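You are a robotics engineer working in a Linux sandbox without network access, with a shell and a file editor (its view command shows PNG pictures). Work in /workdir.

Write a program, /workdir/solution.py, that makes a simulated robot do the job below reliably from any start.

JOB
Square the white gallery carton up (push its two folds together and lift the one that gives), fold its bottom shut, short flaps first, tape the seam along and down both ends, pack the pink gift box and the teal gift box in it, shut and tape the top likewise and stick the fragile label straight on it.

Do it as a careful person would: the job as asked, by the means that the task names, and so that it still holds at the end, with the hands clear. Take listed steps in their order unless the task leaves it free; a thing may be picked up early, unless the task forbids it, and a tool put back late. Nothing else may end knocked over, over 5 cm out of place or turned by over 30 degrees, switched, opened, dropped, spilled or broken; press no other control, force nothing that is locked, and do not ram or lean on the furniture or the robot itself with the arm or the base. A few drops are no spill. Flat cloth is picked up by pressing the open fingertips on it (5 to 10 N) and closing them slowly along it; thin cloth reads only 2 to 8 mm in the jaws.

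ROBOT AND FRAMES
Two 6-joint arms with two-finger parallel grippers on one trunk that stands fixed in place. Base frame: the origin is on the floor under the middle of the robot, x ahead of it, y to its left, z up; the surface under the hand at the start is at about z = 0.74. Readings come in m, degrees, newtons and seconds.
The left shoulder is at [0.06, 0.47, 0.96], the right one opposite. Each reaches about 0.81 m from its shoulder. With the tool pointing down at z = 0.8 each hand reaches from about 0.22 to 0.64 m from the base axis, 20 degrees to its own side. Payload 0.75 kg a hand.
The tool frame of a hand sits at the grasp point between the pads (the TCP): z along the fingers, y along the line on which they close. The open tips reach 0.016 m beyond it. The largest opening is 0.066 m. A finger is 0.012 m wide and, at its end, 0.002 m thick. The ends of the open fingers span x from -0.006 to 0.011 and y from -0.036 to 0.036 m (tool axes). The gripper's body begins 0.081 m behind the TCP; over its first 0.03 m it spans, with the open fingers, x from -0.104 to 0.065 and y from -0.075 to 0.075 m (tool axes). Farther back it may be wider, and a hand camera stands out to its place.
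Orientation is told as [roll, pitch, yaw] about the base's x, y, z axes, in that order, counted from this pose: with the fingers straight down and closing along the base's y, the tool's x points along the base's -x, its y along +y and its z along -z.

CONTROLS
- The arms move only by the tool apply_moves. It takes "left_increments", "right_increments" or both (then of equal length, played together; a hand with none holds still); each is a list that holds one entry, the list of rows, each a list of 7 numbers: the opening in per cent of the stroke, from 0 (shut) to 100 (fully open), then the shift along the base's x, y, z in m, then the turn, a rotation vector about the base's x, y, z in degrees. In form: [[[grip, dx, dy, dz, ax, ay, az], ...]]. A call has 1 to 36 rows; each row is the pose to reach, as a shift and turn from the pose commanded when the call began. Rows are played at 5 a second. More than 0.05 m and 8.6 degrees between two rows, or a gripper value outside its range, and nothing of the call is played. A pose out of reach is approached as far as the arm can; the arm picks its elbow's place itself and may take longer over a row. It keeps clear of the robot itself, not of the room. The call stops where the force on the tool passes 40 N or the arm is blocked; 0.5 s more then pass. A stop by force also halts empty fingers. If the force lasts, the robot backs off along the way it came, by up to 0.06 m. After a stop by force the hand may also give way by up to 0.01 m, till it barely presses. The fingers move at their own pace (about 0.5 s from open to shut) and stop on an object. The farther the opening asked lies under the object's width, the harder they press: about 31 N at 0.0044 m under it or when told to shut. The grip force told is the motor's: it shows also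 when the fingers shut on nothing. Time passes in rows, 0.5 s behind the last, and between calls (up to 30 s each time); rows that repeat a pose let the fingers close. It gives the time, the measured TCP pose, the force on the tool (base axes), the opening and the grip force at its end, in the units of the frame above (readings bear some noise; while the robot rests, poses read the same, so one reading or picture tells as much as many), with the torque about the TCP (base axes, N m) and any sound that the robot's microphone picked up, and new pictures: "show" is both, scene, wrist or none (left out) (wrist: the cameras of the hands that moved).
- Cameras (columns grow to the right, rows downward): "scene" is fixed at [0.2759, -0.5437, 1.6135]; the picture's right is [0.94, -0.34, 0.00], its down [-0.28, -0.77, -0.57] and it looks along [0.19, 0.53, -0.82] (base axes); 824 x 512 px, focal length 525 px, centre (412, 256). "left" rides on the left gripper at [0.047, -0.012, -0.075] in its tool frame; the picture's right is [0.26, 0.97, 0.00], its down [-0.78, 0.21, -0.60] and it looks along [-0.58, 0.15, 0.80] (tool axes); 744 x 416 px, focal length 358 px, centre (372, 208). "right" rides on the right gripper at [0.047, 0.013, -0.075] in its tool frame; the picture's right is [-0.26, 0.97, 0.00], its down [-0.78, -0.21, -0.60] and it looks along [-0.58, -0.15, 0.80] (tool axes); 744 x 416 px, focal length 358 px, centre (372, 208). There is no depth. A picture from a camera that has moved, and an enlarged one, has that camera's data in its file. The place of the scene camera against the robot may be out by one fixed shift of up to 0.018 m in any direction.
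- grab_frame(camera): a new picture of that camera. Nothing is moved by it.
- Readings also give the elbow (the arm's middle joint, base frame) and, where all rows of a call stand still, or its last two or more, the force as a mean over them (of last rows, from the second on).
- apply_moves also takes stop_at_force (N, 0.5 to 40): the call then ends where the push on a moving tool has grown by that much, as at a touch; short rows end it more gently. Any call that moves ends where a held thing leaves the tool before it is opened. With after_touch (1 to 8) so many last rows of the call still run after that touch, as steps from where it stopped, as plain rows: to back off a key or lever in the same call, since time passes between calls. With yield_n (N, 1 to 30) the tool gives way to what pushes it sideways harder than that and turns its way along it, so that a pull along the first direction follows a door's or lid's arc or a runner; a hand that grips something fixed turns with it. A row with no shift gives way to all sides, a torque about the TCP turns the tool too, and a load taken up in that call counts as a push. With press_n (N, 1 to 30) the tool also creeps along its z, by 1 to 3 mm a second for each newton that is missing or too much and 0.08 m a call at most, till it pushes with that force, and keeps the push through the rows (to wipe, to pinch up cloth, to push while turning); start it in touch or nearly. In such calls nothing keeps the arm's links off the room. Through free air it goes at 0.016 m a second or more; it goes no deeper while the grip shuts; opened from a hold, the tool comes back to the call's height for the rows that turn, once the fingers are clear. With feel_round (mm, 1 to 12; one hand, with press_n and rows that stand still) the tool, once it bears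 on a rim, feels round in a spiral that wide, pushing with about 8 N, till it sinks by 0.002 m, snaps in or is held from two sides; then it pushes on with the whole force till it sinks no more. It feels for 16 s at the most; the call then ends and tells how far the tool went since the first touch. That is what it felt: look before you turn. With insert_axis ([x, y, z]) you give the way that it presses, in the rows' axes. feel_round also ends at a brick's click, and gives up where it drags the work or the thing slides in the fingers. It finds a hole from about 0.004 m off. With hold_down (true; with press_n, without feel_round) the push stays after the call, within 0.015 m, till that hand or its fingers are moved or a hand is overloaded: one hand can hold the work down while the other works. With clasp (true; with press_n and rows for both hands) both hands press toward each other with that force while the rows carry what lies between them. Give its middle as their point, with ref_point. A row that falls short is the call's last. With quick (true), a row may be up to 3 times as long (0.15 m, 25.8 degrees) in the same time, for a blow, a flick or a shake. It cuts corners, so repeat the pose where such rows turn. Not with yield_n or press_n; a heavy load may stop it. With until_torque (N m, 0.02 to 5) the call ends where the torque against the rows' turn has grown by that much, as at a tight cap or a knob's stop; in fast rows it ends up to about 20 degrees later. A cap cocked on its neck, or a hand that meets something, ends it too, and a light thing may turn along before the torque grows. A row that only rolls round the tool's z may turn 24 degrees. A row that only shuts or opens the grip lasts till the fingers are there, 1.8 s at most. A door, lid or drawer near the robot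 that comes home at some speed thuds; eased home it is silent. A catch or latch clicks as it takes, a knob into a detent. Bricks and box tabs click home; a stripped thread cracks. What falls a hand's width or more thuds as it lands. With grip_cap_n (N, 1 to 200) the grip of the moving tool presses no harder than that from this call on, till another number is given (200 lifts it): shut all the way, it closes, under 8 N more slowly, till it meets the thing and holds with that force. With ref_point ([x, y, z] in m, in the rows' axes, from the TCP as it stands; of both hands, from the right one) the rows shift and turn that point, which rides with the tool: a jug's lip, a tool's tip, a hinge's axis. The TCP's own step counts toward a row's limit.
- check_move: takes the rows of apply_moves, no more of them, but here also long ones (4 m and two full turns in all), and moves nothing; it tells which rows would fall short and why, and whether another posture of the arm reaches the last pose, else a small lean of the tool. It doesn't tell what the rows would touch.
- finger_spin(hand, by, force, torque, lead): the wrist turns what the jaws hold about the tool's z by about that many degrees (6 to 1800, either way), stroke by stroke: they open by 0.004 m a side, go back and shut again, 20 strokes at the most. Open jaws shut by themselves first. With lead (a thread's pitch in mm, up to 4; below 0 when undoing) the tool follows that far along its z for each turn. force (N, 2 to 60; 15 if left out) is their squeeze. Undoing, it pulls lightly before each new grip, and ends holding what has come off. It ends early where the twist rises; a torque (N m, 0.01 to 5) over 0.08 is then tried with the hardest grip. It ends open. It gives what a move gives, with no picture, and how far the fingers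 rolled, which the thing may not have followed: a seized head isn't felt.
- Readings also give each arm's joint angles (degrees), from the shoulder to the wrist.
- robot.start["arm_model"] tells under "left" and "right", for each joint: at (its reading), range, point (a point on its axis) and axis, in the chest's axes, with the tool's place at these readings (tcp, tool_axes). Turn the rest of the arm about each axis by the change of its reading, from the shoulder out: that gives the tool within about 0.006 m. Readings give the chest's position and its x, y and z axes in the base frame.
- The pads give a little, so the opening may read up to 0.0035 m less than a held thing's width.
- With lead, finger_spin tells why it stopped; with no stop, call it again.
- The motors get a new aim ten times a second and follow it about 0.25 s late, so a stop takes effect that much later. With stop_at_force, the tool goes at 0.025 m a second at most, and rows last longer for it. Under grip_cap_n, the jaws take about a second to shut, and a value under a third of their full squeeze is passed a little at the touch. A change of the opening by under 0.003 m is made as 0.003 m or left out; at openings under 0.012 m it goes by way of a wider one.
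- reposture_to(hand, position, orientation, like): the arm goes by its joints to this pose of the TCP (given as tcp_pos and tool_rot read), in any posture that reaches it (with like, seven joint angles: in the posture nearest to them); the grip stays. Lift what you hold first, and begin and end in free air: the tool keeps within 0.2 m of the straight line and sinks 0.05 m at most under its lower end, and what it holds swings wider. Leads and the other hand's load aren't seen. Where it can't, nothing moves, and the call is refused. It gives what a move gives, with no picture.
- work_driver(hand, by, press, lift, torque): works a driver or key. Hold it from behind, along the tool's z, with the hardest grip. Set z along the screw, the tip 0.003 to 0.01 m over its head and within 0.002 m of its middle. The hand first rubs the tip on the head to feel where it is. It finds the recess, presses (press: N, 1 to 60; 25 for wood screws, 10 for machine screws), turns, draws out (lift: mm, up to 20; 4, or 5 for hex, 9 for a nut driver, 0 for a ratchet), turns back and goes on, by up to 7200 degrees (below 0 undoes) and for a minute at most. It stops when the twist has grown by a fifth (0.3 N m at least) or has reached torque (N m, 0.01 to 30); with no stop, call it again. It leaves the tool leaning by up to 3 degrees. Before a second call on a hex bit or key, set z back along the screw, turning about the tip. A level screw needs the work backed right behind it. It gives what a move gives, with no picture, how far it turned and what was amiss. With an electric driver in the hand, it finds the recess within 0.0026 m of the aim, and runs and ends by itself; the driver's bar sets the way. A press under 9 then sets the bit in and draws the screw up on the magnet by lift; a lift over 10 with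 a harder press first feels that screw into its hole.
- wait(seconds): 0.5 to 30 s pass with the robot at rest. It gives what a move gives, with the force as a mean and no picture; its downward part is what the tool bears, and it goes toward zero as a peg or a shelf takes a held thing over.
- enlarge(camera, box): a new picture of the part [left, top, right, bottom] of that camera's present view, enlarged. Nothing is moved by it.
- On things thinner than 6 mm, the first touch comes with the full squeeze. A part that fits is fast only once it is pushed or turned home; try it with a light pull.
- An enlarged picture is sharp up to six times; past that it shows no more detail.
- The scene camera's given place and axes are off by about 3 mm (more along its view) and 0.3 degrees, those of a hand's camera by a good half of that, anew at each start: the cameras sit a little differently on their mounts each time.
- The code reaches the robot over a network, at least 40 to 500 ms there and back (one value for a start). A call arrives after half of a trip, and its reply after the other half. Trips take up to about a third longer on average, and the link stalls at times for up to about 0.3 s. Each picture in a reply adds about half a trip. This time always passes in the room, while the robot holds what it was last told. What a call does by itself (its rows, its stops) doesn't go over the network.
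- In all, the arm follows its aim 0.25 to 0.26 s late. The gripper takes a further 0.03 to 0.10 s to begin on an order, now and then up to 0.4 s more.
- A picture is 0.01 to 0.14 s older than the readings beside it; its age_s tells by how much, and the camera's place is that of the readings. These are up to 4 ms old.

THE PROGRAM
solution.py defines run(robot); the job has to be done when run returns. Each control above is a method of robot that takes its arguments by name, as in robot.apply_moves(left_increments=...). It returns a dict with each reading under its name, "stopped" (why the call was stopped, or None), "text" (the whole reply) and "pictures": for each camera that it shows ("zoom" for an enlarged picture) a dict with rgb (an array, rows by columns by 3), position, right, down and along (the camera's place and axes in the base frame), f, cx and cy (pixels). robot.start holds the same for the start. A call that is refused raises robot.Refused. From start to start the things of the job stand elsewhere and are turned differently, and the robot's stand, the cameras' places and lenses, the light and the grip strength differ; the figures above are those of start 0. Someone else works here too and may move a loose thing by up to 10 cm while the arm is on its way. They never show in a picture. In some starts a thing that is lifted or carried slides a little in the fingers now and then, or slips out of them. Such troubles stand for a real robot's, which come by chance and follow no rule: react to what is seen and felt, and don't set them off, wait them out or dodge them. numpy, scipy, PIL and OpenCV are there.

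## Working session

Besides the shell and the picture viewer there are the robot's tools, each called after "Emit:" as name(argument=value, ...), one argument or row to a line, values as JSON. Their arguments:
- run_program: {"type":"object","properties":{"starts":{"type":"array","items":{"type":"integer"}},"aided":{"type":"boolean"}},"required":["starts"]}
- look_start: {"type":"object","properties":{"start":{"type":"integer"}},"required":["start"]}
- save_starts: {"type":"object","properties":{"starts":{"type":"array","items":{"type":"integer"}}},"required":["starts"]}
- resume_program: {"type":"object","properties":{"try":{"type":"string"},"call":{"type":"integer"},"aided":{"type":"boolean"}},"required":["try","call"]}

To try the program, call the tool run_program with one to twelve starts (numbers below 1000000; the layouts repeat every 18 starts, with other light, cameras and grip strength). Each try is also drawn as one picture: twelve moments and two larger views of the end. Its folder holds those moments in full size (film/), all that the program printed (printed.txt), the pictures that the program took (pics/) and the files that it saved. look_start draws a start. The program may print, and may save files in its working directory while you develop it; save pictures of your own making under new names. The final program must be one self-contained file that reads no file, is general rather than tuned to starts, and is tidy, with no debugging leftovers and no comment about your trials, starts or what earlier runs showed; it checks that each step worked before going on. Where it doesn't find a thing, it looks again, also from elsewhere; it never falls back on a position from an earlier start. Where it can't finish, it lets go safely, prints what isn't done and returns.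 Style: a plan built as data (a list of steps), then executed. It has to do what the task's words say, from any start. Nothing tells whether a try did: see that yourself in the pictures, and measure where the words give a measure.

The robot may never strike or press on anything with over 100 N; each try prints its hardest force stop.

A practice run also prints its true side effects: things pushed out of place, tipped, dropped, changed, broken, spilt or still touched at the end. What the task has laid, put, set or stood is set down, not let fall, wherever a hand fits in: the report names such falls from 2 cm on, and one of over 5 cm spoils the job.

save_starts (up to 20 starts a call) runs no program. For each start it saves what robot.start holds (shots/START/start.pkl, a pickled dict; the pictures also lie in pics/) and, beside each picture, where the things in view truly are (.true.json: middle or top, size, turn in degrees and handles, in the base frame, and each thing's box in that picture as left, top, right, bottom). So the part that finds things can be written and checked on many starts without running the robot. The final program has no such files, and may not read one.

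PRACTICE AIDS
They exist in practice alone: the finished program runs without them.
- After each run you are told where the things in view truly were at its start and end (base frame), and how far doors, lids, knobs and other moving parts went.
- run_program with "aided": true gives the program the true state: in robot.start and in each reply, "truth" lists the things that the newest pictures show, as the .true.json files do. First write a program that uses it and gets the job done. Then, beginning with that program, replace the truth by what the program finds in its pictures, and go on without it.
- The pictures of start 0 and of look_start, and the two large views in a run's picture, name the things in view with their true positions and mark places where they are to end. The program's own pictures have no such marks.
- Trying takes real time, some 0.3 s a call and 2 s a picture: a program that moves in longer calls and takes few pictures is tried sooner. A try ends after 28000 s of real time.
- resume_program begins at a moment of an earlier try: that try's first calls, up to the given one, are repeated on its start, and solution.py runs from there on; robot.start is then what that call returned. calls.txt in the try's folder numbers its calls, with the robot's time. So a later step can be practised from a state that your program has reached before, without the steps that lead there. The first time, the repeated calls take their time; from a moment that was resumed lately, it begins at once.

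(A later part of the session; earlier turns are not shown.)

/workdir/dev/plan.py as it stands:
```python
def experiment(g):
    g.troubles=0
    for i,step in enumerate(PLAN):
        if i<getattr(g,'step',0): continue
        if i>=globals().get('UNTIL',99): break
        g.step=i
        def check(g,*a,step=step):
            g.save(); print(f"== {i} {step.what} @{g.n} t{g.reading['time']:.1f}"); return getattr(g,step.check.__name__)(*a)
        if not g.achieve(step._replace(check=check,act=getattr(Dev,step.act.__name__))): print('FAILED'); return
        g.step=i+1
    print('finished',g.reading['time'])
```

View /tmp/m150.png

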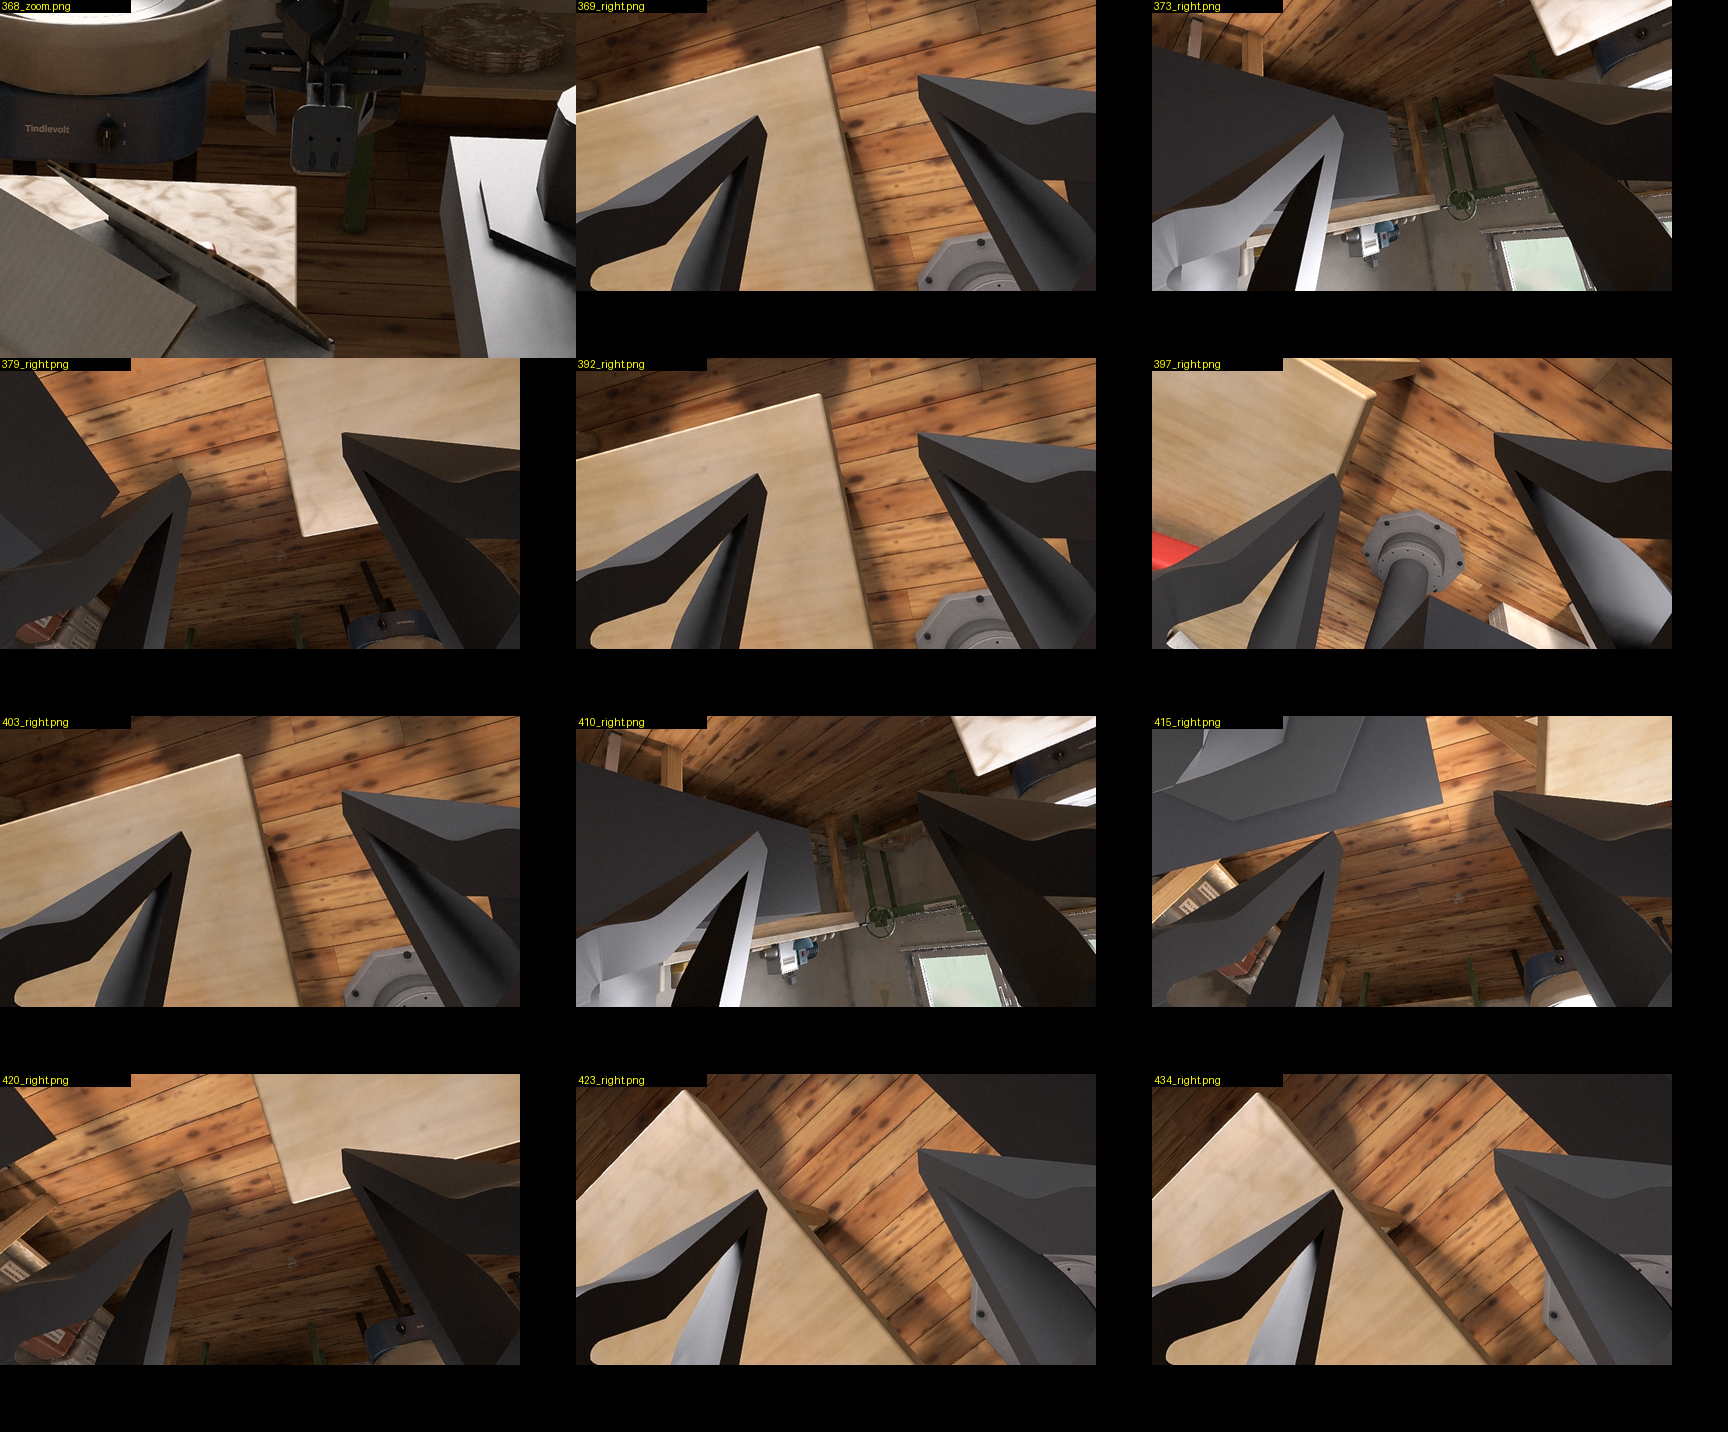

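```bash
cd /workdir; cat src/h_sight.py; cat src/g_things.py | sed -n 1,279p
```

```text
# ------------------------------------------------- fitting shapes to pictures

STEPS = 24    # samples on either side of an edge
SURE = 0.7    # the share of a thing's border that has to be borne out


class Outline:
    """The edges of a thing that one view shows: pixels, normals, and on which side the thing lies."""

    def __init__(self, view, thing):
        points, ways = thing.edges()
        body, eye = thing.body(), view.frame.p
        index = np.nonzero(view.shows(points))[0]
        index = index[~body.grown(-0.0003).hide(eye, points[index])]
        along = view.project(points[index] + 0.001 * ways[index]) - view.project(points[index])
        scale = view.f / view.frame.local(points[index])[:, 2]
        clear = np.linalg.norm(along, axis=1) > 0.00025 * scale
        self.view, self.index, self.scale = view, index[clear], scale[clear]
        self.points, self.along = points[self.index], unit(along[clear])
        self.pixels, self.normals = view.project(self.points), self.along[:, ::-1] * vec(1, -1)
        beside = self.pixels + np.multiply.outer(vec(-0.002, -0.0005, 0.0005, 0.002),
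                                                 self.normals * self.scale[:, None])
        coloured = thing.coloured_toward(eye, eye + view.rays(beside.reshape(-1, 2))).reshape(4, -1)
        self.side = np.trunc(vec(1, 1, -1, -1) @ coloured / 2)

    def offsets(self, points, frame=None):
        """How far across its edge each point of another pose of the thing appears, in metres."""
        return ((self.view.project(points[self.index], frame) - self.pixels) * self.normals).sum(1) / self.scale

    def profiles(self, colour, reach):
        """Across each edge: how much the picture looks like an edge there, and like the thing's border."""
        across = np.linspace(-reach, reach, 2 * STEPS + 1) * self.scale[:, None]
        lines = self.pixels[:, None] + across[..., None] * self.normals[:, None]
        gap = np.maximum(0.8, 1.5 * reach / STEPS * self.scale)[:, None, None] * self.normals[:, None]
        run = (0.0012 * self.scale)[:, None, None] * self.along[:, None]
        change = sum(self.view.tint(lines + gap + k * run) - self.view.tint(lines - gap + k * run) for k in (-1, 0, 1))
        strength = np.linalg.norm(change * vec(1, 1.5, 1.5), axis=-1) / 3
        like = sum(self.view.likeness(colour, lines - k * gap) - self.view.likeness(colour, lines + k * gap)
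                   for k in (0.5, 1.5, 3)) / 3
        seen = self.view.within(lines)
        return seen * strength / (strength + 0.15), seen * like * self.side[:, None]

    def judge(self, colour):
        """Marks the points at which the picture has an edge, and those at which it has the thing's border.
        Gives the evidence for the outline as a whole."""
        edge, border = (profile[:, STEPS - 2:STEPS + 3].max(1) for profile in self.profiles(colour, 0.014))
        inner = self.pixels - self.normals * (self.side * np.maximum(2, 0.002 * self.scale))[:, None]
        self.sharp = edge > 0.4
        coloured = (self.side != 0) & (self.view.likeness(colour, inner[None])[0] > 0.2)
        self.borne = (border > 0.25) | self.sharp & coloured
        return (edge - 0.35).sum() + (border - 0.25 * np.abs(self.side)).sum()


def climb(profiles, slopes, start, reach):
    """The change of parameters, in spreads, that lays the edges best on their profiles."""
    random, n = np.random.default_rng(0), len(start)
    slopes = (slopes * STEPS / reach).astype(np.float32)
    rows = np.arange(len(profiles), dtype=np.float32)
    profiles = profiles.astype(np.float32)

    def score(changes):
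        columns = STEPS + changes.astype(np.float32) @ slopes.T
        values = cv2.remap(profiles, columns, np.broadcast_to(rows, columns.shape).copy(), cv2.INTER_LINEAR,
                           borderValue=0.1)
        return values.sum(1) - ((start + changes) ** 2).sum(1)

    moving = np.maximum((np.abs(slopes) > 0.2 * np.abs(slopes).max(0)).mean(0), 0.02) ** -0.5
    metric = (slopes * moving).T @ (slopes * moving) / len(slopes) / (0.35 * STEPS) ** 2 + np.eye(n)
    spread = np.linalg.inv(metric)
    best, cover = np.zeros(n), spread
    for _ in range(12):
        changes = random.multivariate_normal(best, cover, 300)
        elite = changes[np.argsort(-score(changes))[:30]]
        cover = 0.3 * cover + 0.7 * (elite - best).T @ (elite - best) / len(elite) * 0.7
        best = elite.mean(0)
    for size in (2.0, 0.3):
        for k in range(n):
            changes = best + np.outer(np.linspace(-size, size, 41), np.eye(n)[k]) / np.sqrt(metric[k, k])
            best = changes[np.argmax(score(changes))]
    return best


class Fit:
    """build(parameters), fitted to views. Borne is the share of the thing's border that the pictures
    bear out; slack is how loosely they fix each parameter, in spreads."""

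    def __init__(self, build, spread, views, reaches=(0.024, 0.009, 0.004)):
        spread = np.asarray(spread, float)
        p, self.borne, self.merit, self.slack = np.zeros(len(spread)), 0.0, 0.0, np.ones(len(spread))
        for reach in reaches + (None,):
            self.thing = build(p * spread)
            self.outlines = [o for o in (Outline(view, self.thing) for view in views) if len(o.index)]
            border = sum(np.abs(o.side).sum() for o in self.outlines)
            if border < 8:
                return
            nudged = [build((p + 0.01 * e) * spread).edges()[0] for e in np.eye(len(p))]
            slopes = np.concatenate([np.column_stack([o.offsets(points) / 0.01 for points in nudged])
                                     for o in self.outlines])
            if reach:
                profiles = np.concatenate([sum(o.profiles(self.thing.colour, reach)) for o in self.outlines])
                p = p + climb(profiles, slopes, p, reach)
        for o in self.outlines:
            o.judge(self.thing.colour)
        widest = max(self.outlines, key=lambda o: np.abs(o.side).sum())
        self.borne = max(sum(o.borne.sum() for o in self.outlines) / border,
                         widest.borne.sum() / (np.abs(widest.side).sum() + 5))
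        firm = slopes[np.concatenate([o.sharp | o.borne for o in self.outlines])] / 0.004
        self.slack = np.sqrt(np.diag(np.linalg.inv(firm.T @ firm + np.eye(len(p)))))
        self.merit = self.sure() + self.borne + len(firm) / (len(slopes) + 20)

    def sure(self):
        return self.borne > SURE and (self.slack[:3] < (0.4, 0.4, 0.75)).all()


def border_contrast(thing, views, shifts):
    """For each shift of the thing, how well its colour ends at its border, from -1 to 1."""
    score, count = np.zeros(len(shifts)), np.zeros(len(shifts))
    points, ways = thing.edges()
    some = np.linspace(0, len(points) - 1, min(len(points), 240)).astype(int)
    points, ways = points[some], ways[some]
    tiles = np.round(shifts / 0.12) @ vec(1, 100, 0)
    for view in views:
        for tile in np.unique(tiles):
            here = tiles == tile
            eye = view.frame.p - shifts[here].mean(0)
            aside = unit(np.cross(ways, points - eye))
            behind, ahead = (thing.coloured_toward(eye, points + s * 0.0007 * aside) for s in (-1, 1))
            border = behind != ahead
            if not border.any():
                continue
            outward = aside[border] * np.where(behind[border], 0.007, -0.007)[:, None]
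            inner, outer = (view.project(points[border] + s * outward + shifts[here, None]) for s in (-1, 1))
            seen = view.open_at(inner) & view.open_at(outer)
            contrast = view.likeness(thing.colour, inner) - view.likeness(thing.colour, outer)
            score[here] += (seen * contrast).mean(1)
            count[here] += seen.mean(1)
    return score / (np.maximum(count, 0.6) + 0.2)


def locate(guesses, views, shifts, most=5):
    """The likeliest shifted guesses, no two of them alike."""
    found = []
    for thing in guesses:
        faces = thing.body().faces(3)
        pixels = [view.project(faces + shifts[:, None]) for view in views]
        likely = shifts[np.max([view.open_at(p) * view.likeness(thing.colour, p)
                                for view, p in zip(views, pixels)], axis=(0, 2)) > 0.5]
        if len(likely):
            scores = border_contrast(thing, views, likely)
            found.append((scores.max(), thing.at(thing.frame + likely[np.argmax(scores)])))
    best = []
    for _, thing in sorted(found, key=lambda f: -f[0]):
        if not any(np.abs(thing.edges()[0] - better.edges()[0]).max() < 0.025 for better in best):
            best.append(thing)
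        if len(best) == most:
            break
    return best


def evidence(thing, views):
    outlines = [Outline(view, thing) for view in views]
    return sum(outline.judge(thing.colour) for outline in outlines if len(outline.index))


def best_fit(things, views):
    return max((Fit(thing.varied, thing.spread, views) for thing in things), key=lambda fit: fit.merit, default=None)


def grid(xs, ys, step):
    x, y = np.meshgrid(np.arange(xs[0], xs[1] + 1e-6, step), np.arange(ys[0], ys[1] + 1e-6, step))
    return np.column_stack([x.ravel(), y.ravel(), np.zeros(x.size)])


# ------------------------------------------------------------------ things

LENGTH, WIDTH = 0.2, 0.14    # the carton, between its creases
FLAP, CARD, INSET = 0.07, 0.0035, 0.003
SHORT, LONG, SIDES = (0, 180), (90, 270), (0, 90, 180, 270)
CREASE = {0: 0.047, 90: 0.051, 180: 0.047, 270: 0.051}    # from the middle of each wall
GIFTS = 'pink gift box', 'teal gift box'
GIFT = vec(0.125, 0.056, 0.034)
GIFT_SHAPE, GIFT_LID, GIFT_BASE = (Boxes.spanning((-GIFT[0] / 2, GIFT[0] / 2, -GIFT[1] / 2, GIFT[1] / 2, *span))
                                   for span in ((0, GIFT[2]), (0.014, GIFT[2]), (0, 0.014)))
# The label, and its feeder in the same frame: x toward the red band.
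LABEL_END = 0.057
LABEL_SHAPE = Boxes.spanning((-LABEL_END, LABEL_END, -0.038, 0.038, -0.0005, 0))
LABEL_WHITE = Boxes.spanning((-LABEL_END, 0.0365, -0.038, 0.038, -0.0005, 0))
LABEL_BAND = Boxes.spanning((0.0365, LABEL_END, -0.038, 0.038, -0.0005, 0))
FEEDER_TOP = 0.075
FEEDER_LIP = -0.028    # the label stands out beyond this
FEEDER_BODY = Boxes.spanning((-0.022, 0.085, -0.058, 0.058, -FEEDER_TOP, -0.002))
UNDER_LABEL = Boxes.spanning((-LABEL_END, 0, -0.038, 0.038, -FEEDER_TOP, 0))
BOARD_SHAPE = Boxes.spanning(*[(0.03 * k, 0.3, -1, 1, 0.09 * k, 0.09 * k + 0.09) for k in range(3)])
CLUTTER_SHAPE = Boxes.spanning((0.2, 1, -1, 1, 0, 0.11))    # where things may stand that are not yet found
# The tape gun, lying on its side: x toward the nose, z along the rollers.
GUN_ROLL, ROLL_RADIUS, HUB_RADIUS, TAPE_HALF = vec(0.036, 0.0105, 0), 0.054, 0.037, 0.024
GUN_ROLLER, ROLLER_RADIUS = vec(0.143, -0.051, 0), 0.012
GUN_HANDLE = Boxes.spanning((-0.15, -0.023, -0.0275, -0.007, -0.016, 0.013))
GUN_SHAPE = Boxes.join([GUN_HANDLE, Boxes.spanning(
    (-0.016, 0.092, -0.03, 0.047, -0.029, 0.029), (0, 0.076, -0.046, 0.063, -0.029, 0.029),
    (0.09, 0.134, -0.055, 0, -0.029, 0.026), (0.131, 0.155, -0.0635, -0.0395, -0.029, 0.026))])


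class Thing:
    """A rigid thing: its frame, its shape in that frame, its colour, and the parts with and without this colour."""
    spread = 0.01, 0.01, 4    # how far a fit may take the parameters of varied()
    period = 360              # turned by so much, its forms look the same
    tumbled = False           # whether it may have come to lie on another side

    def __init__(self, frame, shape, colour=None, coloured=None, plain=None):
        self.frame, self.shape, self.colour = frame, shape, colour
        self.parts = [coloured or shape] + ([plain] if plain else [])

    def boxes(self):
        return self.shape.at(self.frame)

    def body(self):
        return Boxes.join(self.parts).at(self.frame)

    def coloured_toward(self, eye, points):
        """Whether the eye, looking toward each point, sees the thing's colour."""
        coloured, *plain = (part.at(self.frame).entries(eye, points).max(-1).min(0) for part in self.parts)
        return coloured < (plain[0] if plain else np.inf)

    def edges(self):
        return self.body().edges(0.005)

    def at(self, frame):
        thing = copy.copy(self)
        thing.frame = frame
        return thing

    def moved(self, x, y, turn):
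        return self.at(self.frame.turned(rz(turn), self.frame.p) + vec(x, y, 0))

    def varied(self, parameters):
        return self.moved(*parameters)

    def forms(self):
        """How the thing may look if it is not quite as expected."""
        return [self]

    def on_table(self):
        return self.at(self.frame + Z * (TABLE_TOP - self.boxes().lowest()))

    def own_shape(self):
        return self.boxes().at(self.frame.inverse())


class Gift(Thing):
    """A gift box; it is known by the colour of its lid."""
    period = 180

    def __init__(self, frame, colour):
        super().__init__(frame, GIFT_SHAPE, colour, GIFT_LID, GIFT_BASE)

    def forms(self):
        if not self.tumbled:
            return [self]
        ups = sorted([*self.frame.R.T, *-self.frame.R.T], key=lambda up: -up[2])
        return [self.at(self.frame.righted(up)).on_table().moved(0, 0, turn) for turn in (0, 90) for up in ups]

    def middle(self):
        return self.frame(0, 0, GIFT[2] / 2)

    def is_upright(self):
        return self.frame.R[2, 2] > 0.7


class Feeder(Thing):
    """The feeder, with the frame of the label on it. Seat is how far the label is out of its proper place."""

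    def __init__(self, frame, seat=Frame(Z * 0)):
        body = FEEDER_BODY.at(seat.inverse())
        super().__init__(frame, Boxes.join([body, UNDER_LABEL]), 'grey', Boxes.join([body, LABEL_WHITE]))
        self.seat = seat

    def with_label_at(self, frame):
        return Feeder(frame, self.seat @ self.frame.inverse() @ frame)

    def pinch_depth(self):
        """How much of the label's end the fingers can take, clear of the lip."""
        return min(0.017, FEEDER_LIP - 0.005 - self.seat(-LABEL_END, 0, 0)[0])


def disc(middle, radius, half):
    """A cylinder along z, made of boxes."""
    turns = rz(np.arange(0, 180, 15))
    return Boxes(np.tile(middle, (len(turns), 1)), turns, vec(radius, 0.1316 * radius, half))


def ring(middle, radius, step):
    """Points round a circle about z, and its directions there."""
    turns = rz(np.arange(0, 360, step))
    return middle + radius * turns[..., 0], turns[..., 1]


def strip(a, b, width, z0, z1):
    """A box on the left of the line from a to b, between two heights."""
    a, b = vec(*a, 0), vec(*b, 0)
    return Boxes.spanning((0, np.linalg.norm(b - a), 0, width, z0, z1)).at(Frame(a, rz(heading(b - a))))


class Gun(Thing):
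    """The tape gun; it is known by its red handle and its amber tape, which the grey side plate may hide."""
    band = strip((0.125, -0.039), (0.085, 0.033), 0.0003, -TAPE_HALF, TAPE_HALF)
    bright = Boxes.join([GUN_HANDLE, disc(GUN_ROLL, ROLL_RADIUS, TAPE_HALF), band])
    dull = Boxes.join([disc(GUN_ROLLER, ROLLER_RADIUS, 0.026),
                       strip((0.072, 0.028), (-0.035, 0.028), 0.056, -0.03, -0.027),
                       strip((0.15, -0.042), (0.072, 0.028), 0.015, -0.03, -0.027),
                       strip((0, -0.0335), (0.12, -0.052), 0.035, -0.03, -0.027)])

    def __init__(self, frame):
        super().__init__(frame, GUN_SHAPE, 'glowing', self.bright, self.dull)

    def forms(self):
        return [self.at(Frame(self.frame.p, rz(heading(self.frame.R[:, 0])) @ rx(roll))).on_table()
                for roll in ((0, 180) if self.tumbled else (0,))]

    def edges(self):
        rings = [ring(GUN_ROLL + Z * TAPE_HALF, HUB_RADIUS, 7.5)] + [
            ring(middle + Z * side * half, radius, step) for side in (-1, 1) for middle, radius, half, step in
            ((GUN_ROLL, ROLL_RADIUS, TAPE_HALF, 7.5), (GUN_ROLLER, ROLLER_RADIUS, 0.026, 6))]
        points, ways = self.band.edges(0.004)
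        lengthwise = np.abs(ways[:, 2]) < 0.5
        points, ways = map(np.concatenate, zip(GUN_HANDLE.edges(0.008), (points[lengthwise], ways[lengthwise]), *rings))
        return self.frame(points), ways @ self.frame.R.T


class Carton(Thing):
    """The carton. Its frame lies in its middle, x along the seams, z toward the flaps in work.
    A wall is named by the heading of its outer face, a flap by its wall and its end (1 upper, -1 lower).
    Skew is how far the short walls are turned from square; flap angles count inward from straight."""
    period = 180

    def __init__(self, frame, skew, flaps, front):
        super().__init__(frame, None, 'white')
        self.skew, self.flaps, self.front = skew, flaps, front

    @property
    def spread(self):
        """A flap stays straight until it is bent; the carton can rock only where it stands on its flaps."""
        in_work = self.frame.R[2, 2] > 0.7 and not self.is_shut(1)
        flaps = [10 if end == 1 and in_work or 4 < self.flaps[side, end] < 80 else 0.3
                 for end in (1, -1) for side in SIDES]
        rock = 0.8 if abs(self.frame.R[2, 2]) > 0.7 else 0.05
        return 0.01, 0.01, 4, rock, rock, 5, *flaps

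    def is_shut(self, end):
        return min(self.flaps[side, end] for side in LONG) >= 85

    def bent(self, flaps, skew=None):
        return Carton(self.frame, self.skew if skew is None else skew, {**self.flaps, **flaps}, self.front)

    def varied(self, p):
        flaps = zip([(side, end) for end in (1, -1) for side in SIDES], p[6:])
        carton = self.bent({flap: self.flaps[flap] + change for flap, change in flaps}, self.skew + p[5])
        rocked = spin(vec(p[3], p[4], 0) + rotvec(self.level().R @ self.frame.R.T))
        return carton.at(self.frame.turned(rocked, self.frame.p)).moved(*p[:3]).on_table()

    def resting(self):
        """The frames in which it can come to rest on an end or a wall, the nearest first."""
        ups = [self.frame.R[:, 2], -self.frame.R[:, 2]] + [self.wall(side).R[:, 0] for side in SIDES]
        return [self.frame.righted(up) for up in sorted(ups, key=lambda up: -up[2]) if up[2] > 0.15]

    def level(self):
        return self.resting()[0]

    def forms(self):
        """Let go aslant, it falls either way; with no flap folded it shears; untaped flaps spring open."""
        if self.level().R[2] @ self.frame.R[2] < 0.98:
            return [self.at(frame).on_table() for frame in self.resting()]
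        if max(self.flaps.values()) < 15:
            return [self] + [self.sheared(skew).on_table()
                             for skew in (-88, -63, -40, -15, 5) if abs(skew - self.skew) > 10]
        if min(self.flaps[side, 1] for side in LONG) > 30:
            return [self, self.bent({(side, 1): 52 if self.is_shut(1) else 90 for side in LONG})]
        return [self]

    def base(self):
        """The middle of the front wall's inner face: x away from the upper flaps, z into the carton."""
        return self.wall(self.front) @ Frame(-X * CARD / 2, -np.column_stack([Z, Y, X]))

    def sheared(self, skew):
        """The carton with another skew, its front wall left where it is."""
        carton = self.bent({}, skew)
        return carton.at(carton.frame + (self.base().p - carton.base().p))

    def from_other_end(self):
        """The same carton, with z toward its other flaps."""
        return Carton(Frame(self.frame.p, self.frame.R @ rx(180)), -self.skew,
                      {(-side % 360, -end): angle for (side, end), angle in self.flaps.items()}, -self.front % 360)

    def facing(self, way):
        """The same carton, with x the way along its seams that is nearer to this one."""
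        if self.frame.R[:, 0] @ way >= 0:
            return self
        return Carton(Frame(self.frame.p, self.frame.R @ rz(180)), self.skew,
                      {((side + 180) % 360, end): angle for (side, end), angle in self.flaps.items()},
                      (self.front + 180) % 360)

    def wall(self, side):
        """A wall's frame: x out of its face, z toward the upper flaps."""
        if side in SHORT:
            R, middle = rz(side + self.skew), rz(side) @ X * LENGTH / 2
        else:
            R, middle = rz(side), rz(side + self.skew) @ X * WIDTH / 2
        return self.frame @ Frame(middle + R @ X * CARD / 2, R)

    def flap(self, side, end=1, angle=None):
        """A flap's frame: x out of its face, z from its crease to its edge."""
        angle = self.flaps[side, end] if angle is None else angle
        return self.wall(side) @ Frame(Z * end * CREASE[side], rx(90 - 90 * end) @ ry(-angle))

    def boxes(self):
        parts = []
        for side in SIDES:
            half = (WIDTH if side in SHORT else LENGTH) / 2
            wall = Boxes.spanning((-CARD / 2, CARD / 2, -half, half, -CREASE[side], CREASE[side]))
            flap = Boxes.spanning((-CARD / 2, CARD / 2, INSET - half, half - INSET, 0, FLAP))
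            parts += [wall.at(self.wall(side))] + [flap.at(self.flap(side, end)) for end in (1, -1)]
        return Boxes.join(parts)

    def body(self):
        """It is too dark inside to see through the middle."""
        across = WIDTH / 2 * cosd(self.skew)
        screen = Boxes.spanning((-LENGTH / 2, LENGTH / 2, -across, across, -0.001, 0.001))
        return Boxes.join([self.boxes(), screen.at(self.frame)])

    def coloured_toward(self, eye, points):
        """The cut edges of the flaps are brown, and so is the tape on a shut end."""
        body = self.body()
        entries = body.entries(eye, points)
        box = entries.max(-1).argmin(0)
        entry = entries[box, np.arange(len(points))]
        hit = eye + (points - eye) * np.minimum(entry.max(-1, keepdims=True), 9)
        outer = ((hit - body.middle[box]) * body.axes[box, :, 2]).sum(1) > 0.004 - FLAP / 2
        cut = (box % 3 > 0) & (entry.argmax(-1) > 0) & outer
        _, y, z = self.frame.local(hit).T
        taped = (np.abs(y) < TAPE_HALF) & np.where(z > 0, self.is_shut(1), self.is_shut(-1))
        return np.isfinite(entry[:, 0]) & (box < 12) & ~cut & ~taped

    def edges(self):
        return self.boxes().edges(0.01)


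def flat_carton():
    """The carton as it comes: on its front wall, with its bottom flaps toward the robot."""
    flaps = {(side, end): 0.0 for side in SIDES for end in (1, -1)}
    return Carton(Frame(vec(0, 0, 0), np.column_stack([Y, -Z, -X])), -88.0, flaps, 90).on_table()
```

```bash
cd /workdir; cat src/c_view.py; cat dev/dev3.py
```

```text
# ----------------------------------------------------------------- cameras

CAMERA_PLACE = {'left': vec(0.047, -0.012, -0.075), 'right': vec(0.047, 0.013, -0.075)}


def ramp(x, zero, one):
    return np.clip((x - zero) / (one - zero), 0, 1)


# How well a tint (light, warm, green) agrees with each colour, from 0 to 1.
COLOURS = {
    'white': lambda light, warm, green: (ramp(abs(warm), 0.28, 0.1) * ramp(abs(green), 0.14, 0.08)
                                         * ramp(light, -1.3, -0.9)),
    'grey': lambda light, warm, green: ramp(warm, 0.25, 0.1) * ramp(abs(green), 0.14, 0.08),
    'pink': lambda light, warm, green: ramp(green, -0.05, -0.11) * ramp(warm, 0.85, 0.65) * ramp(light, -1.7, -1.3),
    'teal': lambda light, warm, green: ramp(green - warm, 0.13, 0.24) * ramp(light, -1.7, -1.3),
    'red': lambda light, warm, green: ramp(green, -0.1, -0.25) * ramp(warm, 0.1, 0.35),
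    'glowing': lambda light, warm, green: np.maximum(ramp(warm, 0.6, 0.9), ramp(green, -0.06, -0.16)),
}


class View:
    """A picture, with the camera's place as told and as it truly is."""

    def __init__(self, picture, arm=None, q=None):
        self.rgb = np.asarray(picture['rgb'])[..., :3]
        self.f, self.centre = picture['f'], vec(picture['cx'], picture['cy']) - 0.5
        axes = np.column_stack([picture['right'], picture['down'], picture['along']])
        self.told = Frame(picture['position'], Rotation.from_matrix(axes).as_matrix())
        self.arm, self.q, self.frame = arm, q, self.told
        self.blockers = self.arms = None    # all boxes that stand in the way, and those of the robot
        self.cast = np.zeros(3)

    def camera(self, errors):
        """The camera's true frame, given the errors of its arm or, for the scene camera, its own."""
        if self.arm is None:
            return Frame(self.told.p + errors[:3] / 1000, spin(errors[3:]) @ self.told.R)
        mount = self.arm.nominal(self.q).inverse() @ self.told
        return self.arm.pose(self.q, errors) @ Frame(mount.p + errors[9:12] / 1000, spin(errors[12:]) @ mount.R)

    def project(self, points, frame=None):
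        d = (frame or self.frame).local(points)
        return self.centre + self.f * d[..., :2] / np.maximum(d[..., 2:], 1e-3)

    def rays(self, pixels):
        u = (np.asarray(pixels, float) - self.centre) / self.f
        return np.concatenate([u, np.ones_like(u[..., :1])], -1) @ self.frame.R.T

    def within(self, pixels):
        return ((pixels > 1) & (pixels < np.array(self.rgb.shape[1::-1]) - 2)).all(-1)

    def shows(self, points):
        return self.within(self.project(points)) & ~self.blockers.hide(self.frame.p, points)

    @cached_property
    def unhidden(self):
        rows, columns = np.mgrid[4:self.rgb.shape[0] + 4:8, 4:self.rgb.shape[1] + 4:8]
        rays = self.rays(np.stack([columns, rows], -1).reshape(-1, 2))
        return ~self.arms.hide(self.frame.p, self.frame.p + rays, 9).reshape(rows.shape)

    def open_at(self, pixels):
        """Whether these pixels lie in the picture and clear of the robot."""
        cells = np.clip(pixels // 8, 0, np.array(self.unhidden.shape[::-1]) - 1).astype(int)
        return self.within(pixels) & self.unhidden[cells[..., 1], cells[..., 0]]

    @cached_property
    def tints(self):
        """Per pixel: the logarithms of brightness, of red over blue and of green over both."""
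        red, green, blue = cv2.split(np.log(cv2.GaussianBlur(self.rgb.astype(np.float32), (0, 0), 0.7) + 4))
        light = (red + green + blue) / 3
        return cv2.merge([light - np.percentile(light[::4, ::4], 92), red - blue, green - (red + blue) / 2])

    def tint(self, pixels):
        """The tints at a grid of pixels, without the camera's colour cast."""
        if not pixels.size:
            return np.zeros(pixels.shape[:-1] + (3,))
        return cv2.remap(self.tints, pixels.astype(np.float32), None, cv2.INTER_LINEAR,
                         borderMode=cv2.BORDER_REPLICATE) - self.cast.astype(np.float32)

    def likeness(self, colour, pixels):
        return COLOURS[colour](*np.moveaxis(self.tint(pixels), -1, 0))


import os, glob, pickle, builtins, time
def print(*a):
    with open('log.txt','a') as f: f.write(' '.join(str(x) for x in a)+'\n')
np.set_printoptions(suppress=True,linewidth=200)
class _P(pickle.Pickler):
    def reducer_override(s,o):
        if isinstance(o,type) and globals().get(o.__name__) is o and o.__module__ not in('builtins',) and not o.__module__.startswith(('numpy','scipy')): return eval,(f'__import__("builtins")._G["{o.__name__}"]',)
        return NotImplemented
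builtins._G=globals()
def _thing(s,d):
    s.__dict__.update(d)
    if 'parts' not in d and not isinstance(s,Carton):
        if isinstance(s,Gun): s.parts=[Gun.bright,Gun.dull]
        elif d['colour'] in('pink','teal'): s.__class__=Gift; s.parts=[GIFT_LID,GIFT_BASE]
        else: s.parts=[d['coloured'] or d['shape']]
Thing.__setstate__=_thing
def _get(s): d={k:v for k,v in s.__dict__.items() if k!='tints'}; d['rgb']=cv2.imencode('.jpg',s.rgb,[cv2.IMWRITE_JPEG_QUALITY,97,cv2.IMWRITE_JPEG_SAMPLING_FACTOR,cv2.IMWRITE_JPEG_SAMPLING_FACTOR_444])[1]; return d
def _set(s,d): s.__dict__.update(d); s.rgb=cv2.imdecode(d['rgb'],1)
View.__getstate__=_get; View.__setstate__=_set
def dump(o,path):
    os.makedirs(os.path.dirname(path),exist_ok=True)
    with open(path,'wb') as f: _P(f).dump(o)
def mm(v): return (np.asarray(v)*1000).round().astype(int)
NAMES={90:'front',0:'left',180:'right',270:'back'}
def true_carton(T,like=None):
    "the carton from the truth, named like the one given"
    n=max((t['n'] for k,t in T.items() if k.startswith('carton') and 'leaflet' not in k))
    wall=max((T[k] for k in ('carton left wall','carton right wall','carton back wall') if k in T),key=lambda t:t['n'])
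    th=wall['now'] if 'back' not in wall['name'] else 180-wall['now']
    C=Carton(Frame(Z*0),th-90,{(s,e):T.get(f'carton {NAMES[s]} {w} flap',{'now':0})['now'] for s in SIDES for e,w in((1,'bottom'),(-1,'top'))},90)
    A,B=[],[]
    for s in SIDES:
        t=T.get(f'carton {NAMES[s]} wall' if s!=90 else 'carton')
        if t and t['n']==n: A.append(C.wall(s).p); B.append(t['centre'])
        if t and t['n']==n and s!=90: A.append(C.wall(s).p+Z*0.1); B.append(np.array(t['centre'])+0.1*np.array(t['axis']))
        for e,w in((1,'bottom'),(-1,'top')):
            t=T.get(f'carton {NAMES[s]} {w} flap')
            if t and t['n']==n: A+=[C.flap(s,e).p,C.flap(s,e)(0,0,0.035)]; B+=[t['pivot'],t['centre']]
    A,B=np.array(A),np.array(B); R=Rotation.align_vectors(B-B.mean(0),A-A.mean(0))[0].as_matrix()
    C=C.at(Frame(B.mean(0)-R@A.mean(0),R)); C.res=np.abs(C.frame(A)-B).max()
    if like is not None:
        if C.frame.R[:,2]@like.frame.R[:,2]<0: C=C.from_other_end()
        C=C.facing(like.frame.R[:,0])
    return C
def tell(C): return f"{mm(C.frame.p)} psi{heading(C.frame.R[:,0]):.0f} up{C.frame.R[2,2]:.2f} sk{C.skew:.0f} {[round(C.flaps[s,1]) for s in SIDES]} {[round(C.flaps[s,-1]) for s in SIDES]}".replace(', ',',')
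def differ(C,T): return f"d{mm(C.frame.p-T.frame.p)} r{rotvec(C.frame.R@T.frame.R.T).round().astype(int)} sk{C.skew-T.skew:.0f} {[round(C.flaps[s,1]-T.flaps[s,1]) for s in SIDES]} {[round(C.flaps[s,-1]-T.flaps[s,-1]) for s in SIDES]}".replace(', ',',')
TRUE={'gun':'red tape gun','feeder':'fragile label','label':'fragile label'}
def compare(name,thing,T):
    try:
        if name=='carton': t=true_carton(T,thing); return 'T'+tell(t)+' | '+differ(thing,t)
        t=T[TRUE.get(name,name)]; c=thing.frame(0,0,GIFT[2]/2 if name in GIFTS else 0)
        return f"T{mm(t['centre'])} yaw{t.get('yaw')} tilt{t.get('tilt')} d{mm(c-t['centre'])} dyaw{wrap(heading(thing.frame.R[:,0])-t.get('yaw',0),90):.1f}"
    except Exception as e: return 'no truth '+tell(thing) if name=='carton' else 'no truth '+str(mm(thing.frame.p))
_Base=globals().get('Job',Eyes)
class Dev(_Base):
    def __init__(s,robot):
        super().__init__(robot); s.n=0; s.truth={}; s.t0=time.time(); s.dry=type(robot).__name__=='R'
        if not s.dry and robot.start['time']>1:
            best=(9e9,)
            for f in sorted(glob.glob('/workdir/runs/*/st/index.txt'))[::-1]:
                for l in open(f):
                    x=np.array(l.split(),float); best=min(best,(round(np.abs(x[1:]-s.key()).sum(),4),-int(f.split('/')[3][:3]),f[:-9]+f'{int(x[0])}.pkl'))
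            print('resumed',best); d=pickle.load(open(best[2],'rb')); [d.pop(k,0) for k in('dry','t0')]; s.__dict__.update(d); s.adrift=d.get('adrift',set())
        s.note(robot.start)
    def note(s,r):
        for t in r.get('truth') or []: s.truth[t['name'].replace('white gallery ','')]={**t,'n':s.n}
    def save(s):
        if s.dry: return
        d={k:v for k,v in s.__dict__.items() if k not in('robot','views','move','play')}; d['reading']={k:v for k,v in s.reading.items() if k!='pictures'}; dump(d,f'st/{s.n}.pkl')
        open('st/index.txt','a').write(' '.join(map(str,[s.n,*s.key()]))+'\n')
    def key(s): return np.r_[s.reading['time']/100,s.reading['left_tcp_pos'],s.reading['right_tcp_pos']]
    def call(s,name,**k):
        r=super().call(name,**k); s.n+=1; s.note(r)
        extra=[l for l in r.get('text','').split('\n') if l and not l.startswith(('time','left_','right_','chest','left joints','right joints','stopped in','stops so far'))]
        if extra and name not in('grab_frame','enlarge'): print('  TEXT',s.n,str(extra)[:150])
        if name=='apply_moves' and not s.dry:
            for h in HANDS:
                if h+'_increments' in k: open('ft.txt','a').write(' '.join(map(str,[s.n,int(h=='right'),int(s.loads[h] is not None),int(bool(r.get('stopped'))),*s.q(h).round(2),*s.force(h),*s.reading[h+'_wrist_torque']]))+'\n')
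        if r.get('stopped'): print('  STOP',s.n,r['stopped'][:110])
        return r
    def picture(s,camera,name=None,points=None):
        v=super().picture(camera,name,points)
        if not s.dry: dump(dict(view=v,name=name,camera=camera,truth=s.truth,things=s.things,pose={h:s.pose(h) for h in HANDS}),f'v/{s.n:04}.pkl')
        return v
    def match(s,thing,views):
        f=super().match(thing,views); s.lastfit=f'{len(views)}v b{f.borne:.2f} s{f.slack[:3].max():.2f}'
        if not f.sure(): print('   unsure',s.n,s.lastfit)
        return f
    def adopt(s,name,views):
        if name=='carton' and globals().get('CHEAT'):
            t=s.match(s.things[name],views).thing; T=true_carton(s.truth,t); T=T.at(T.frame+s.gauge)
            bad=not t.frame.near(T.frame,0.004,2.5) or abs(t.skew-T.skew)>3 or max(abs(t.flaps[x,1]-T.flaps[x,1]) for x in SIDES)>6
            print(f'  see {s.n}',s.lastfit,'CHEAT' if bad else '','T'+tell(T),'|',differ(t,T)); s.things[name]=T if bad else t; return True
        r=super().adopt(name,views); print(f'  see {s.n} {name[:6]}',s.lastfit,compare(name,s.things[name],s.truth)); return r
    def least_fold(s,sides,*hands):
        r=super().least_fold(sides,*hands); print(f'  fold {s.n}',compare('carton',s.things['carton'],s.truth)); return r
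    def see_gun(s):
        r=super().see_gun(); G=s.held['right'].grip; f=s.pose('right')@G.inverse(); t=s.truth.get('red tape gun')
        print(f'  gun {s.n}',mm(G.p),rotvec(G.R@GUN_SUNK.R.T).round(1),t and mm(f.p-t['centre']),'' if r else 'UNSEEN'); return r
    def see_held(s,h,*a):
        n,_,G=s.held[h]; r=super().see_held(h,*a); H=s.held[h].grip
        if n!='gun': print(f'  held {s.n}',mm(H.p-G.p),rotvec(H.R@G.R.T).round(1),compare(n,s.held[h].thing.at(s.pose(h)@H.inverse()),s.truth),'' if r else 'UNSEEN')
        return r
    def repose(s,h,q):
        r=super().repose(h,q)
        if not r: print('  repose refused',s.n,h,q.round())
        return r
    def roll(s,*frames):
        for f in frames:
            super().roll(f)
            if globals().get('GUN') and not s.dry: s.picture('scene','trace',s.things['carton'].edges()[0]+Z*0.05); gun_state(s,s.things['carton'].level())
    def tape_shown(s,v,pieces):
        r=super().tape_shown(v,pieces); print('tape',v.arm.name if v.arm else 'scene',''.join('#' if x else '.' for x in r)); return r
    def wall_felt(s,*a): r=super().wall_felt(*a); print('  gun felt',mm(r),round((s.width('right')-a[1])*1000,1)); return r
    def tape_near_wall(s,p): s.save(); print(f"== near wall @{s.n} t{s.reading['time']:.1f}"); super().tape_near_wall(p)
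    def find_things(s):
        c=s.things['carton']
        try: s.gauge=(c.frame.p-true_carton(s.truth).frame.p)*vec(1,1,0); print('gauge',mm(s.gauge))
        except Exception: pass
        super().find_things()
    def search(s,name,thing):
        super().search(name,thing); print(f'  search {s.n} {name[:6]}',compare(name,s.things[name],s.truth))
    def approach(s,h,path,*a,**k):
        o=super().approach(h,path,*a,**k)
        if not s.dry: print('  ',s.n,h[0],path.__name__,[x for x in o if not isinstance(x,Frame)])
        return o
    def recover(s,trouble=None):
        import traceback
        if trouble: print('   at',s.n,[f'{f.name}:{f.lineno}' for f in traceback.extract_tb(trouble.__traceback__)][2:])
        s.troubles=getattr(s,'troubles',0)+1
        if s.troubles>globals().get('PATIENCE',0): raise KeyboardInterrupt
        super().recover(trouble)
    def effort(self, h, point=TIP):
        q = self.q(h); weight = 1 / (JOINT_FRICTION + 0.2)
        return np.linalg.lstsq(self.arms[h].give(q, point) * weight[:, None], (self.goal[h] - q) * weight)[0]
    def st(s,*hs):
        for h in hs or HANDS:
            print(f"  [{s.n}] t={s.reading['time']:.0f} {h[0]} p{s.pose(h).p.round(4)} e{mm(s.pose(h).p-s.aim(h).p)} F{s.force(h)} w{s.width(h)} g{s.reading[h+'_gripper_force']}")
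def why(g,h,frames,opening,ignore=(),skip=2):
    "prints what limits a path"
    tool=g.tool(h,opening,skip)
    parts={'trunk':TRUNK,'table':TABLE,**{n:t.boxes() for n,t in g.things.items() if n not in ignore}}
    if other(h) not in ignore: parts['other']=arm_boxes(g.arms[other(h)],g.goal[other(h)],g.tool(other(h)))
    for q in sorted(g.arms[h].solve(frames),key=lambda q:-leeway(q).min())[:1]:
        print(' leeway',leeway(q).round().tolist(),'q4',q[:,4].round().tolist(),'q2min',q[:,2].min().round())
        if np.isfinite(q).all() and leeway(q).min()>-10:
            b=arm_boxes(g.arms[h],q,tool)
            for n,p in parts.items():
                d=b.gaps(p,0.02)
                if d.min()<0.015:
                    i=int(np.argmin(d)); k=np.argmin([Boxes(b.middle[i:i+1,j:j+1],b.axes[i:i+1,j:j+1],b.half[i:i+1,j:j+1]).gaps(p)[0] for j in range(b.middle.shape[1])])
                    print('   ',n,mm(d).tolist(),'box',k,'of',b.middle.shape[1])
def run(robot):
    g=Dev(robot)
    try: experiment(g)
    except KeyboardInterrupt: print('halted')
    except Exception as e:
        import traceback; print('TROUBLE',repr(e),[f'{f.name}:{f.lineno}' for f in traceback.extract_tb(e.__traceback__)][1:])
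    g.save(); print('end call',g.n,'real',round(time.time()-g.t0),'cpu',round(time.process_time()))
def trace(g,stop=99,cams=('scene',),hs=HANDS):
    "after each move: a picture, the true carton and the hands"
    mv=g.move; n=[0]
    def move(*a,**k):
        mv(*a,**k); n[0]+=1
        import inspect; f=[x for x in inspect.stack()[1:] if x.function not in('go','press','move','lift_off')][0]
        for c in cams: g.picture(c,'trace',(g.things.get('carton') or g.carried('right')).edges()[0] if c=='scene' else None)
        try: t=tell(true_carton(g.truth,g.things.get('carton')))
        except Exception: t=''
        print(f' trace {g.n} {f.function}:{f.lineno}',t); g.st(*[h for h in hs if h in k])
        if n[0]>=stop: del g.move; raise KeyboardInterrupt
    g.move=move
def true_gun(g):
    t=g.truth['red tape gun']; G=g.pose('right')@g.held['right'].grip.inverse(); c,hp=np.array(t['centre']),np.array(t['handles'][0])
    return Frame(c,spin(np.degrees(np.cross(unit(G.R@vec(-0.0935,-0.017,0)),unit(hp-c))))@G.R)
def gun_state(g,F,tag=''):
    G=true_gun(g); grip=g.held['right'].grip; N=g.pose('right')@grip.inverse(); D=true_carton(g.truth,g.things['carton'])
    print(f' {g.n} {tag} carton',mm(F.local(D.frame.p)),'roller',mm(F.local(G(GUN_ROLLER))),'read',mm(F.local(N(GUN_ROLLER))),'turn',rotvec(N.R.T@G.R).round(1),'eff',(g.effort('right',grip.local(GUN_ROLLER))@F.R).round(1),'w',g.width('right'))
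```

```bash
cd /workdir; dev/mk dev/plan.py PATIENCE=3 UNTIL=7
```

```text
built
```

Emit:
run_program(
  starts=[150],
  aided=true,
)

```text
start 150: the program ran to its end; ended at 781 s after 354 calls; force stops 0; side effects: none; picture: runs/164_start150/film.png
truly, at the start (base frame, m): white gallery carton middle [0.47, -0.02, 0.742], turned -90.0 degrees; pink gift box middle [0.379, 0.22, 0.757], turned -93.0 degrees; white gallery carton inside top [0.425, -0.02, 0.813], turned -90.0 degrees; teal gift box middle [0.473, 0.229, 0.757], turned -105.0 degrees; fragile label middle [0.585, 0.26, 0.815], turned -93.0 degrees; white gallery carton front bottom flap middle [0.384, -0.02, 0.742], turned to 0.0 degrees (shut 90.0, open 0.0); white gallery carton back bottom flap middle [0.384, -0.16, 0.751], turned to 0.0 degrees (shut 90.0, open 0.0); white gallery carton left bottom flap middle [0.388, 0.01, 0.748], turned to 0.0 degrees (shut 90.0, open 0.0); white gallery carton left wall middle [0.47, 0.01, 0.748], turned to 2.0 degrees (shut 90.0, open 0.0); white gallery carton back wall middle [0.47, -0.16, 0.751], turned to 178.0 degrees (shut 90.0, open 0.0); label feeder middle [0.611, 0.259, 0.777], turned -93.0 degrees; white gallery carton left top flap middle [0.552, 0.01, 0.748], turned to 0.0 degrees (shut 90.0, open 0.0); white gallery carton front top flap middle [0.556, -0.02, 0.742], turned to 0.0 degrees (shut 90.0, open 0.0); white gallery carton back top flap middle [0.556, -0.16, 0.751], turned to 0.0 degrees (shut 90.0, open 0.0)
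truly, at the end (base frame, m): white gallery carton middle [0.453, -0.122, 0.861], turned 131.0 degrees; pink gift box middle [0.379, 0.22, 0.757], turned -93.0 degrees; teal gift box middle [0.473, 0.229, 0.757], turned -105.0 degrees; fragile label middle [0.585, 0.26, 0.815], turned -93.0 degrees; red tape gun middle [0.503, -0.453, 0.769], turned 10.0 degrees; white gallery carton back wall middle [0.341, -0.211, 0.861], turned to 92.6 degrees (shut 90.0, open 0.0); white gallery carton left wall middle [0.463, -0.244, 0.861], turned to 87.4 degrees (shut 90.0, open 0.0); white gallery carton left bottom flap middle [0.441, -0.216, 0.905], turned to 95.7 degrees (shut 90.0, open 0.0); white gallery carton back bottom flap middle [0.361, -0.194, 0.936], turned to 48.1 degrees (shut 90.0, open 0.0)
truly, parts that move: white gallery carton front bottom flap turns from 90 (shut) to 0 (open) degrees: 0 at the start, -1.5 to 78.9 on the way, 44.9 at the end; white gallery carton back bottom flap turns from 90 (shut) to 0 (open) degrees: 0 at the start, -1.5 to 83.7 on the way, 48.1 at the end; white gallery carton left bottom flap turns from 90 (shut) to 0 (open) degrees: 0 at the start, 0 to 159.6 on the way, 95.7 at the end; white gallery carton left wall turns from 90 (shut) to 0 (open) degrees: 2 at the start, 2 to 135 on the way, 87.4 at the end; white gallery carton back wall turns from 90 (shut) to 0 (open) degrees: 178 at the start, 45 to 178 on the way, 92.6 at the end; white gallery carton left top flap turns from 90 (shut) to 0 (open) degrees: 0 at the start, 0 to 0 on the way, 0 at the end; white gallery carton front top flap turns from 90 (shut) to 0 (open) degrees: 0 at the start, 0 to 0.9 on the way, 0.5 at the end; white gallery carton back top flap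 turns from 90 (shut) to 0 (open) degrees: 0 at the start, 0 to 3.3 on the way, 1.7 at the end
```

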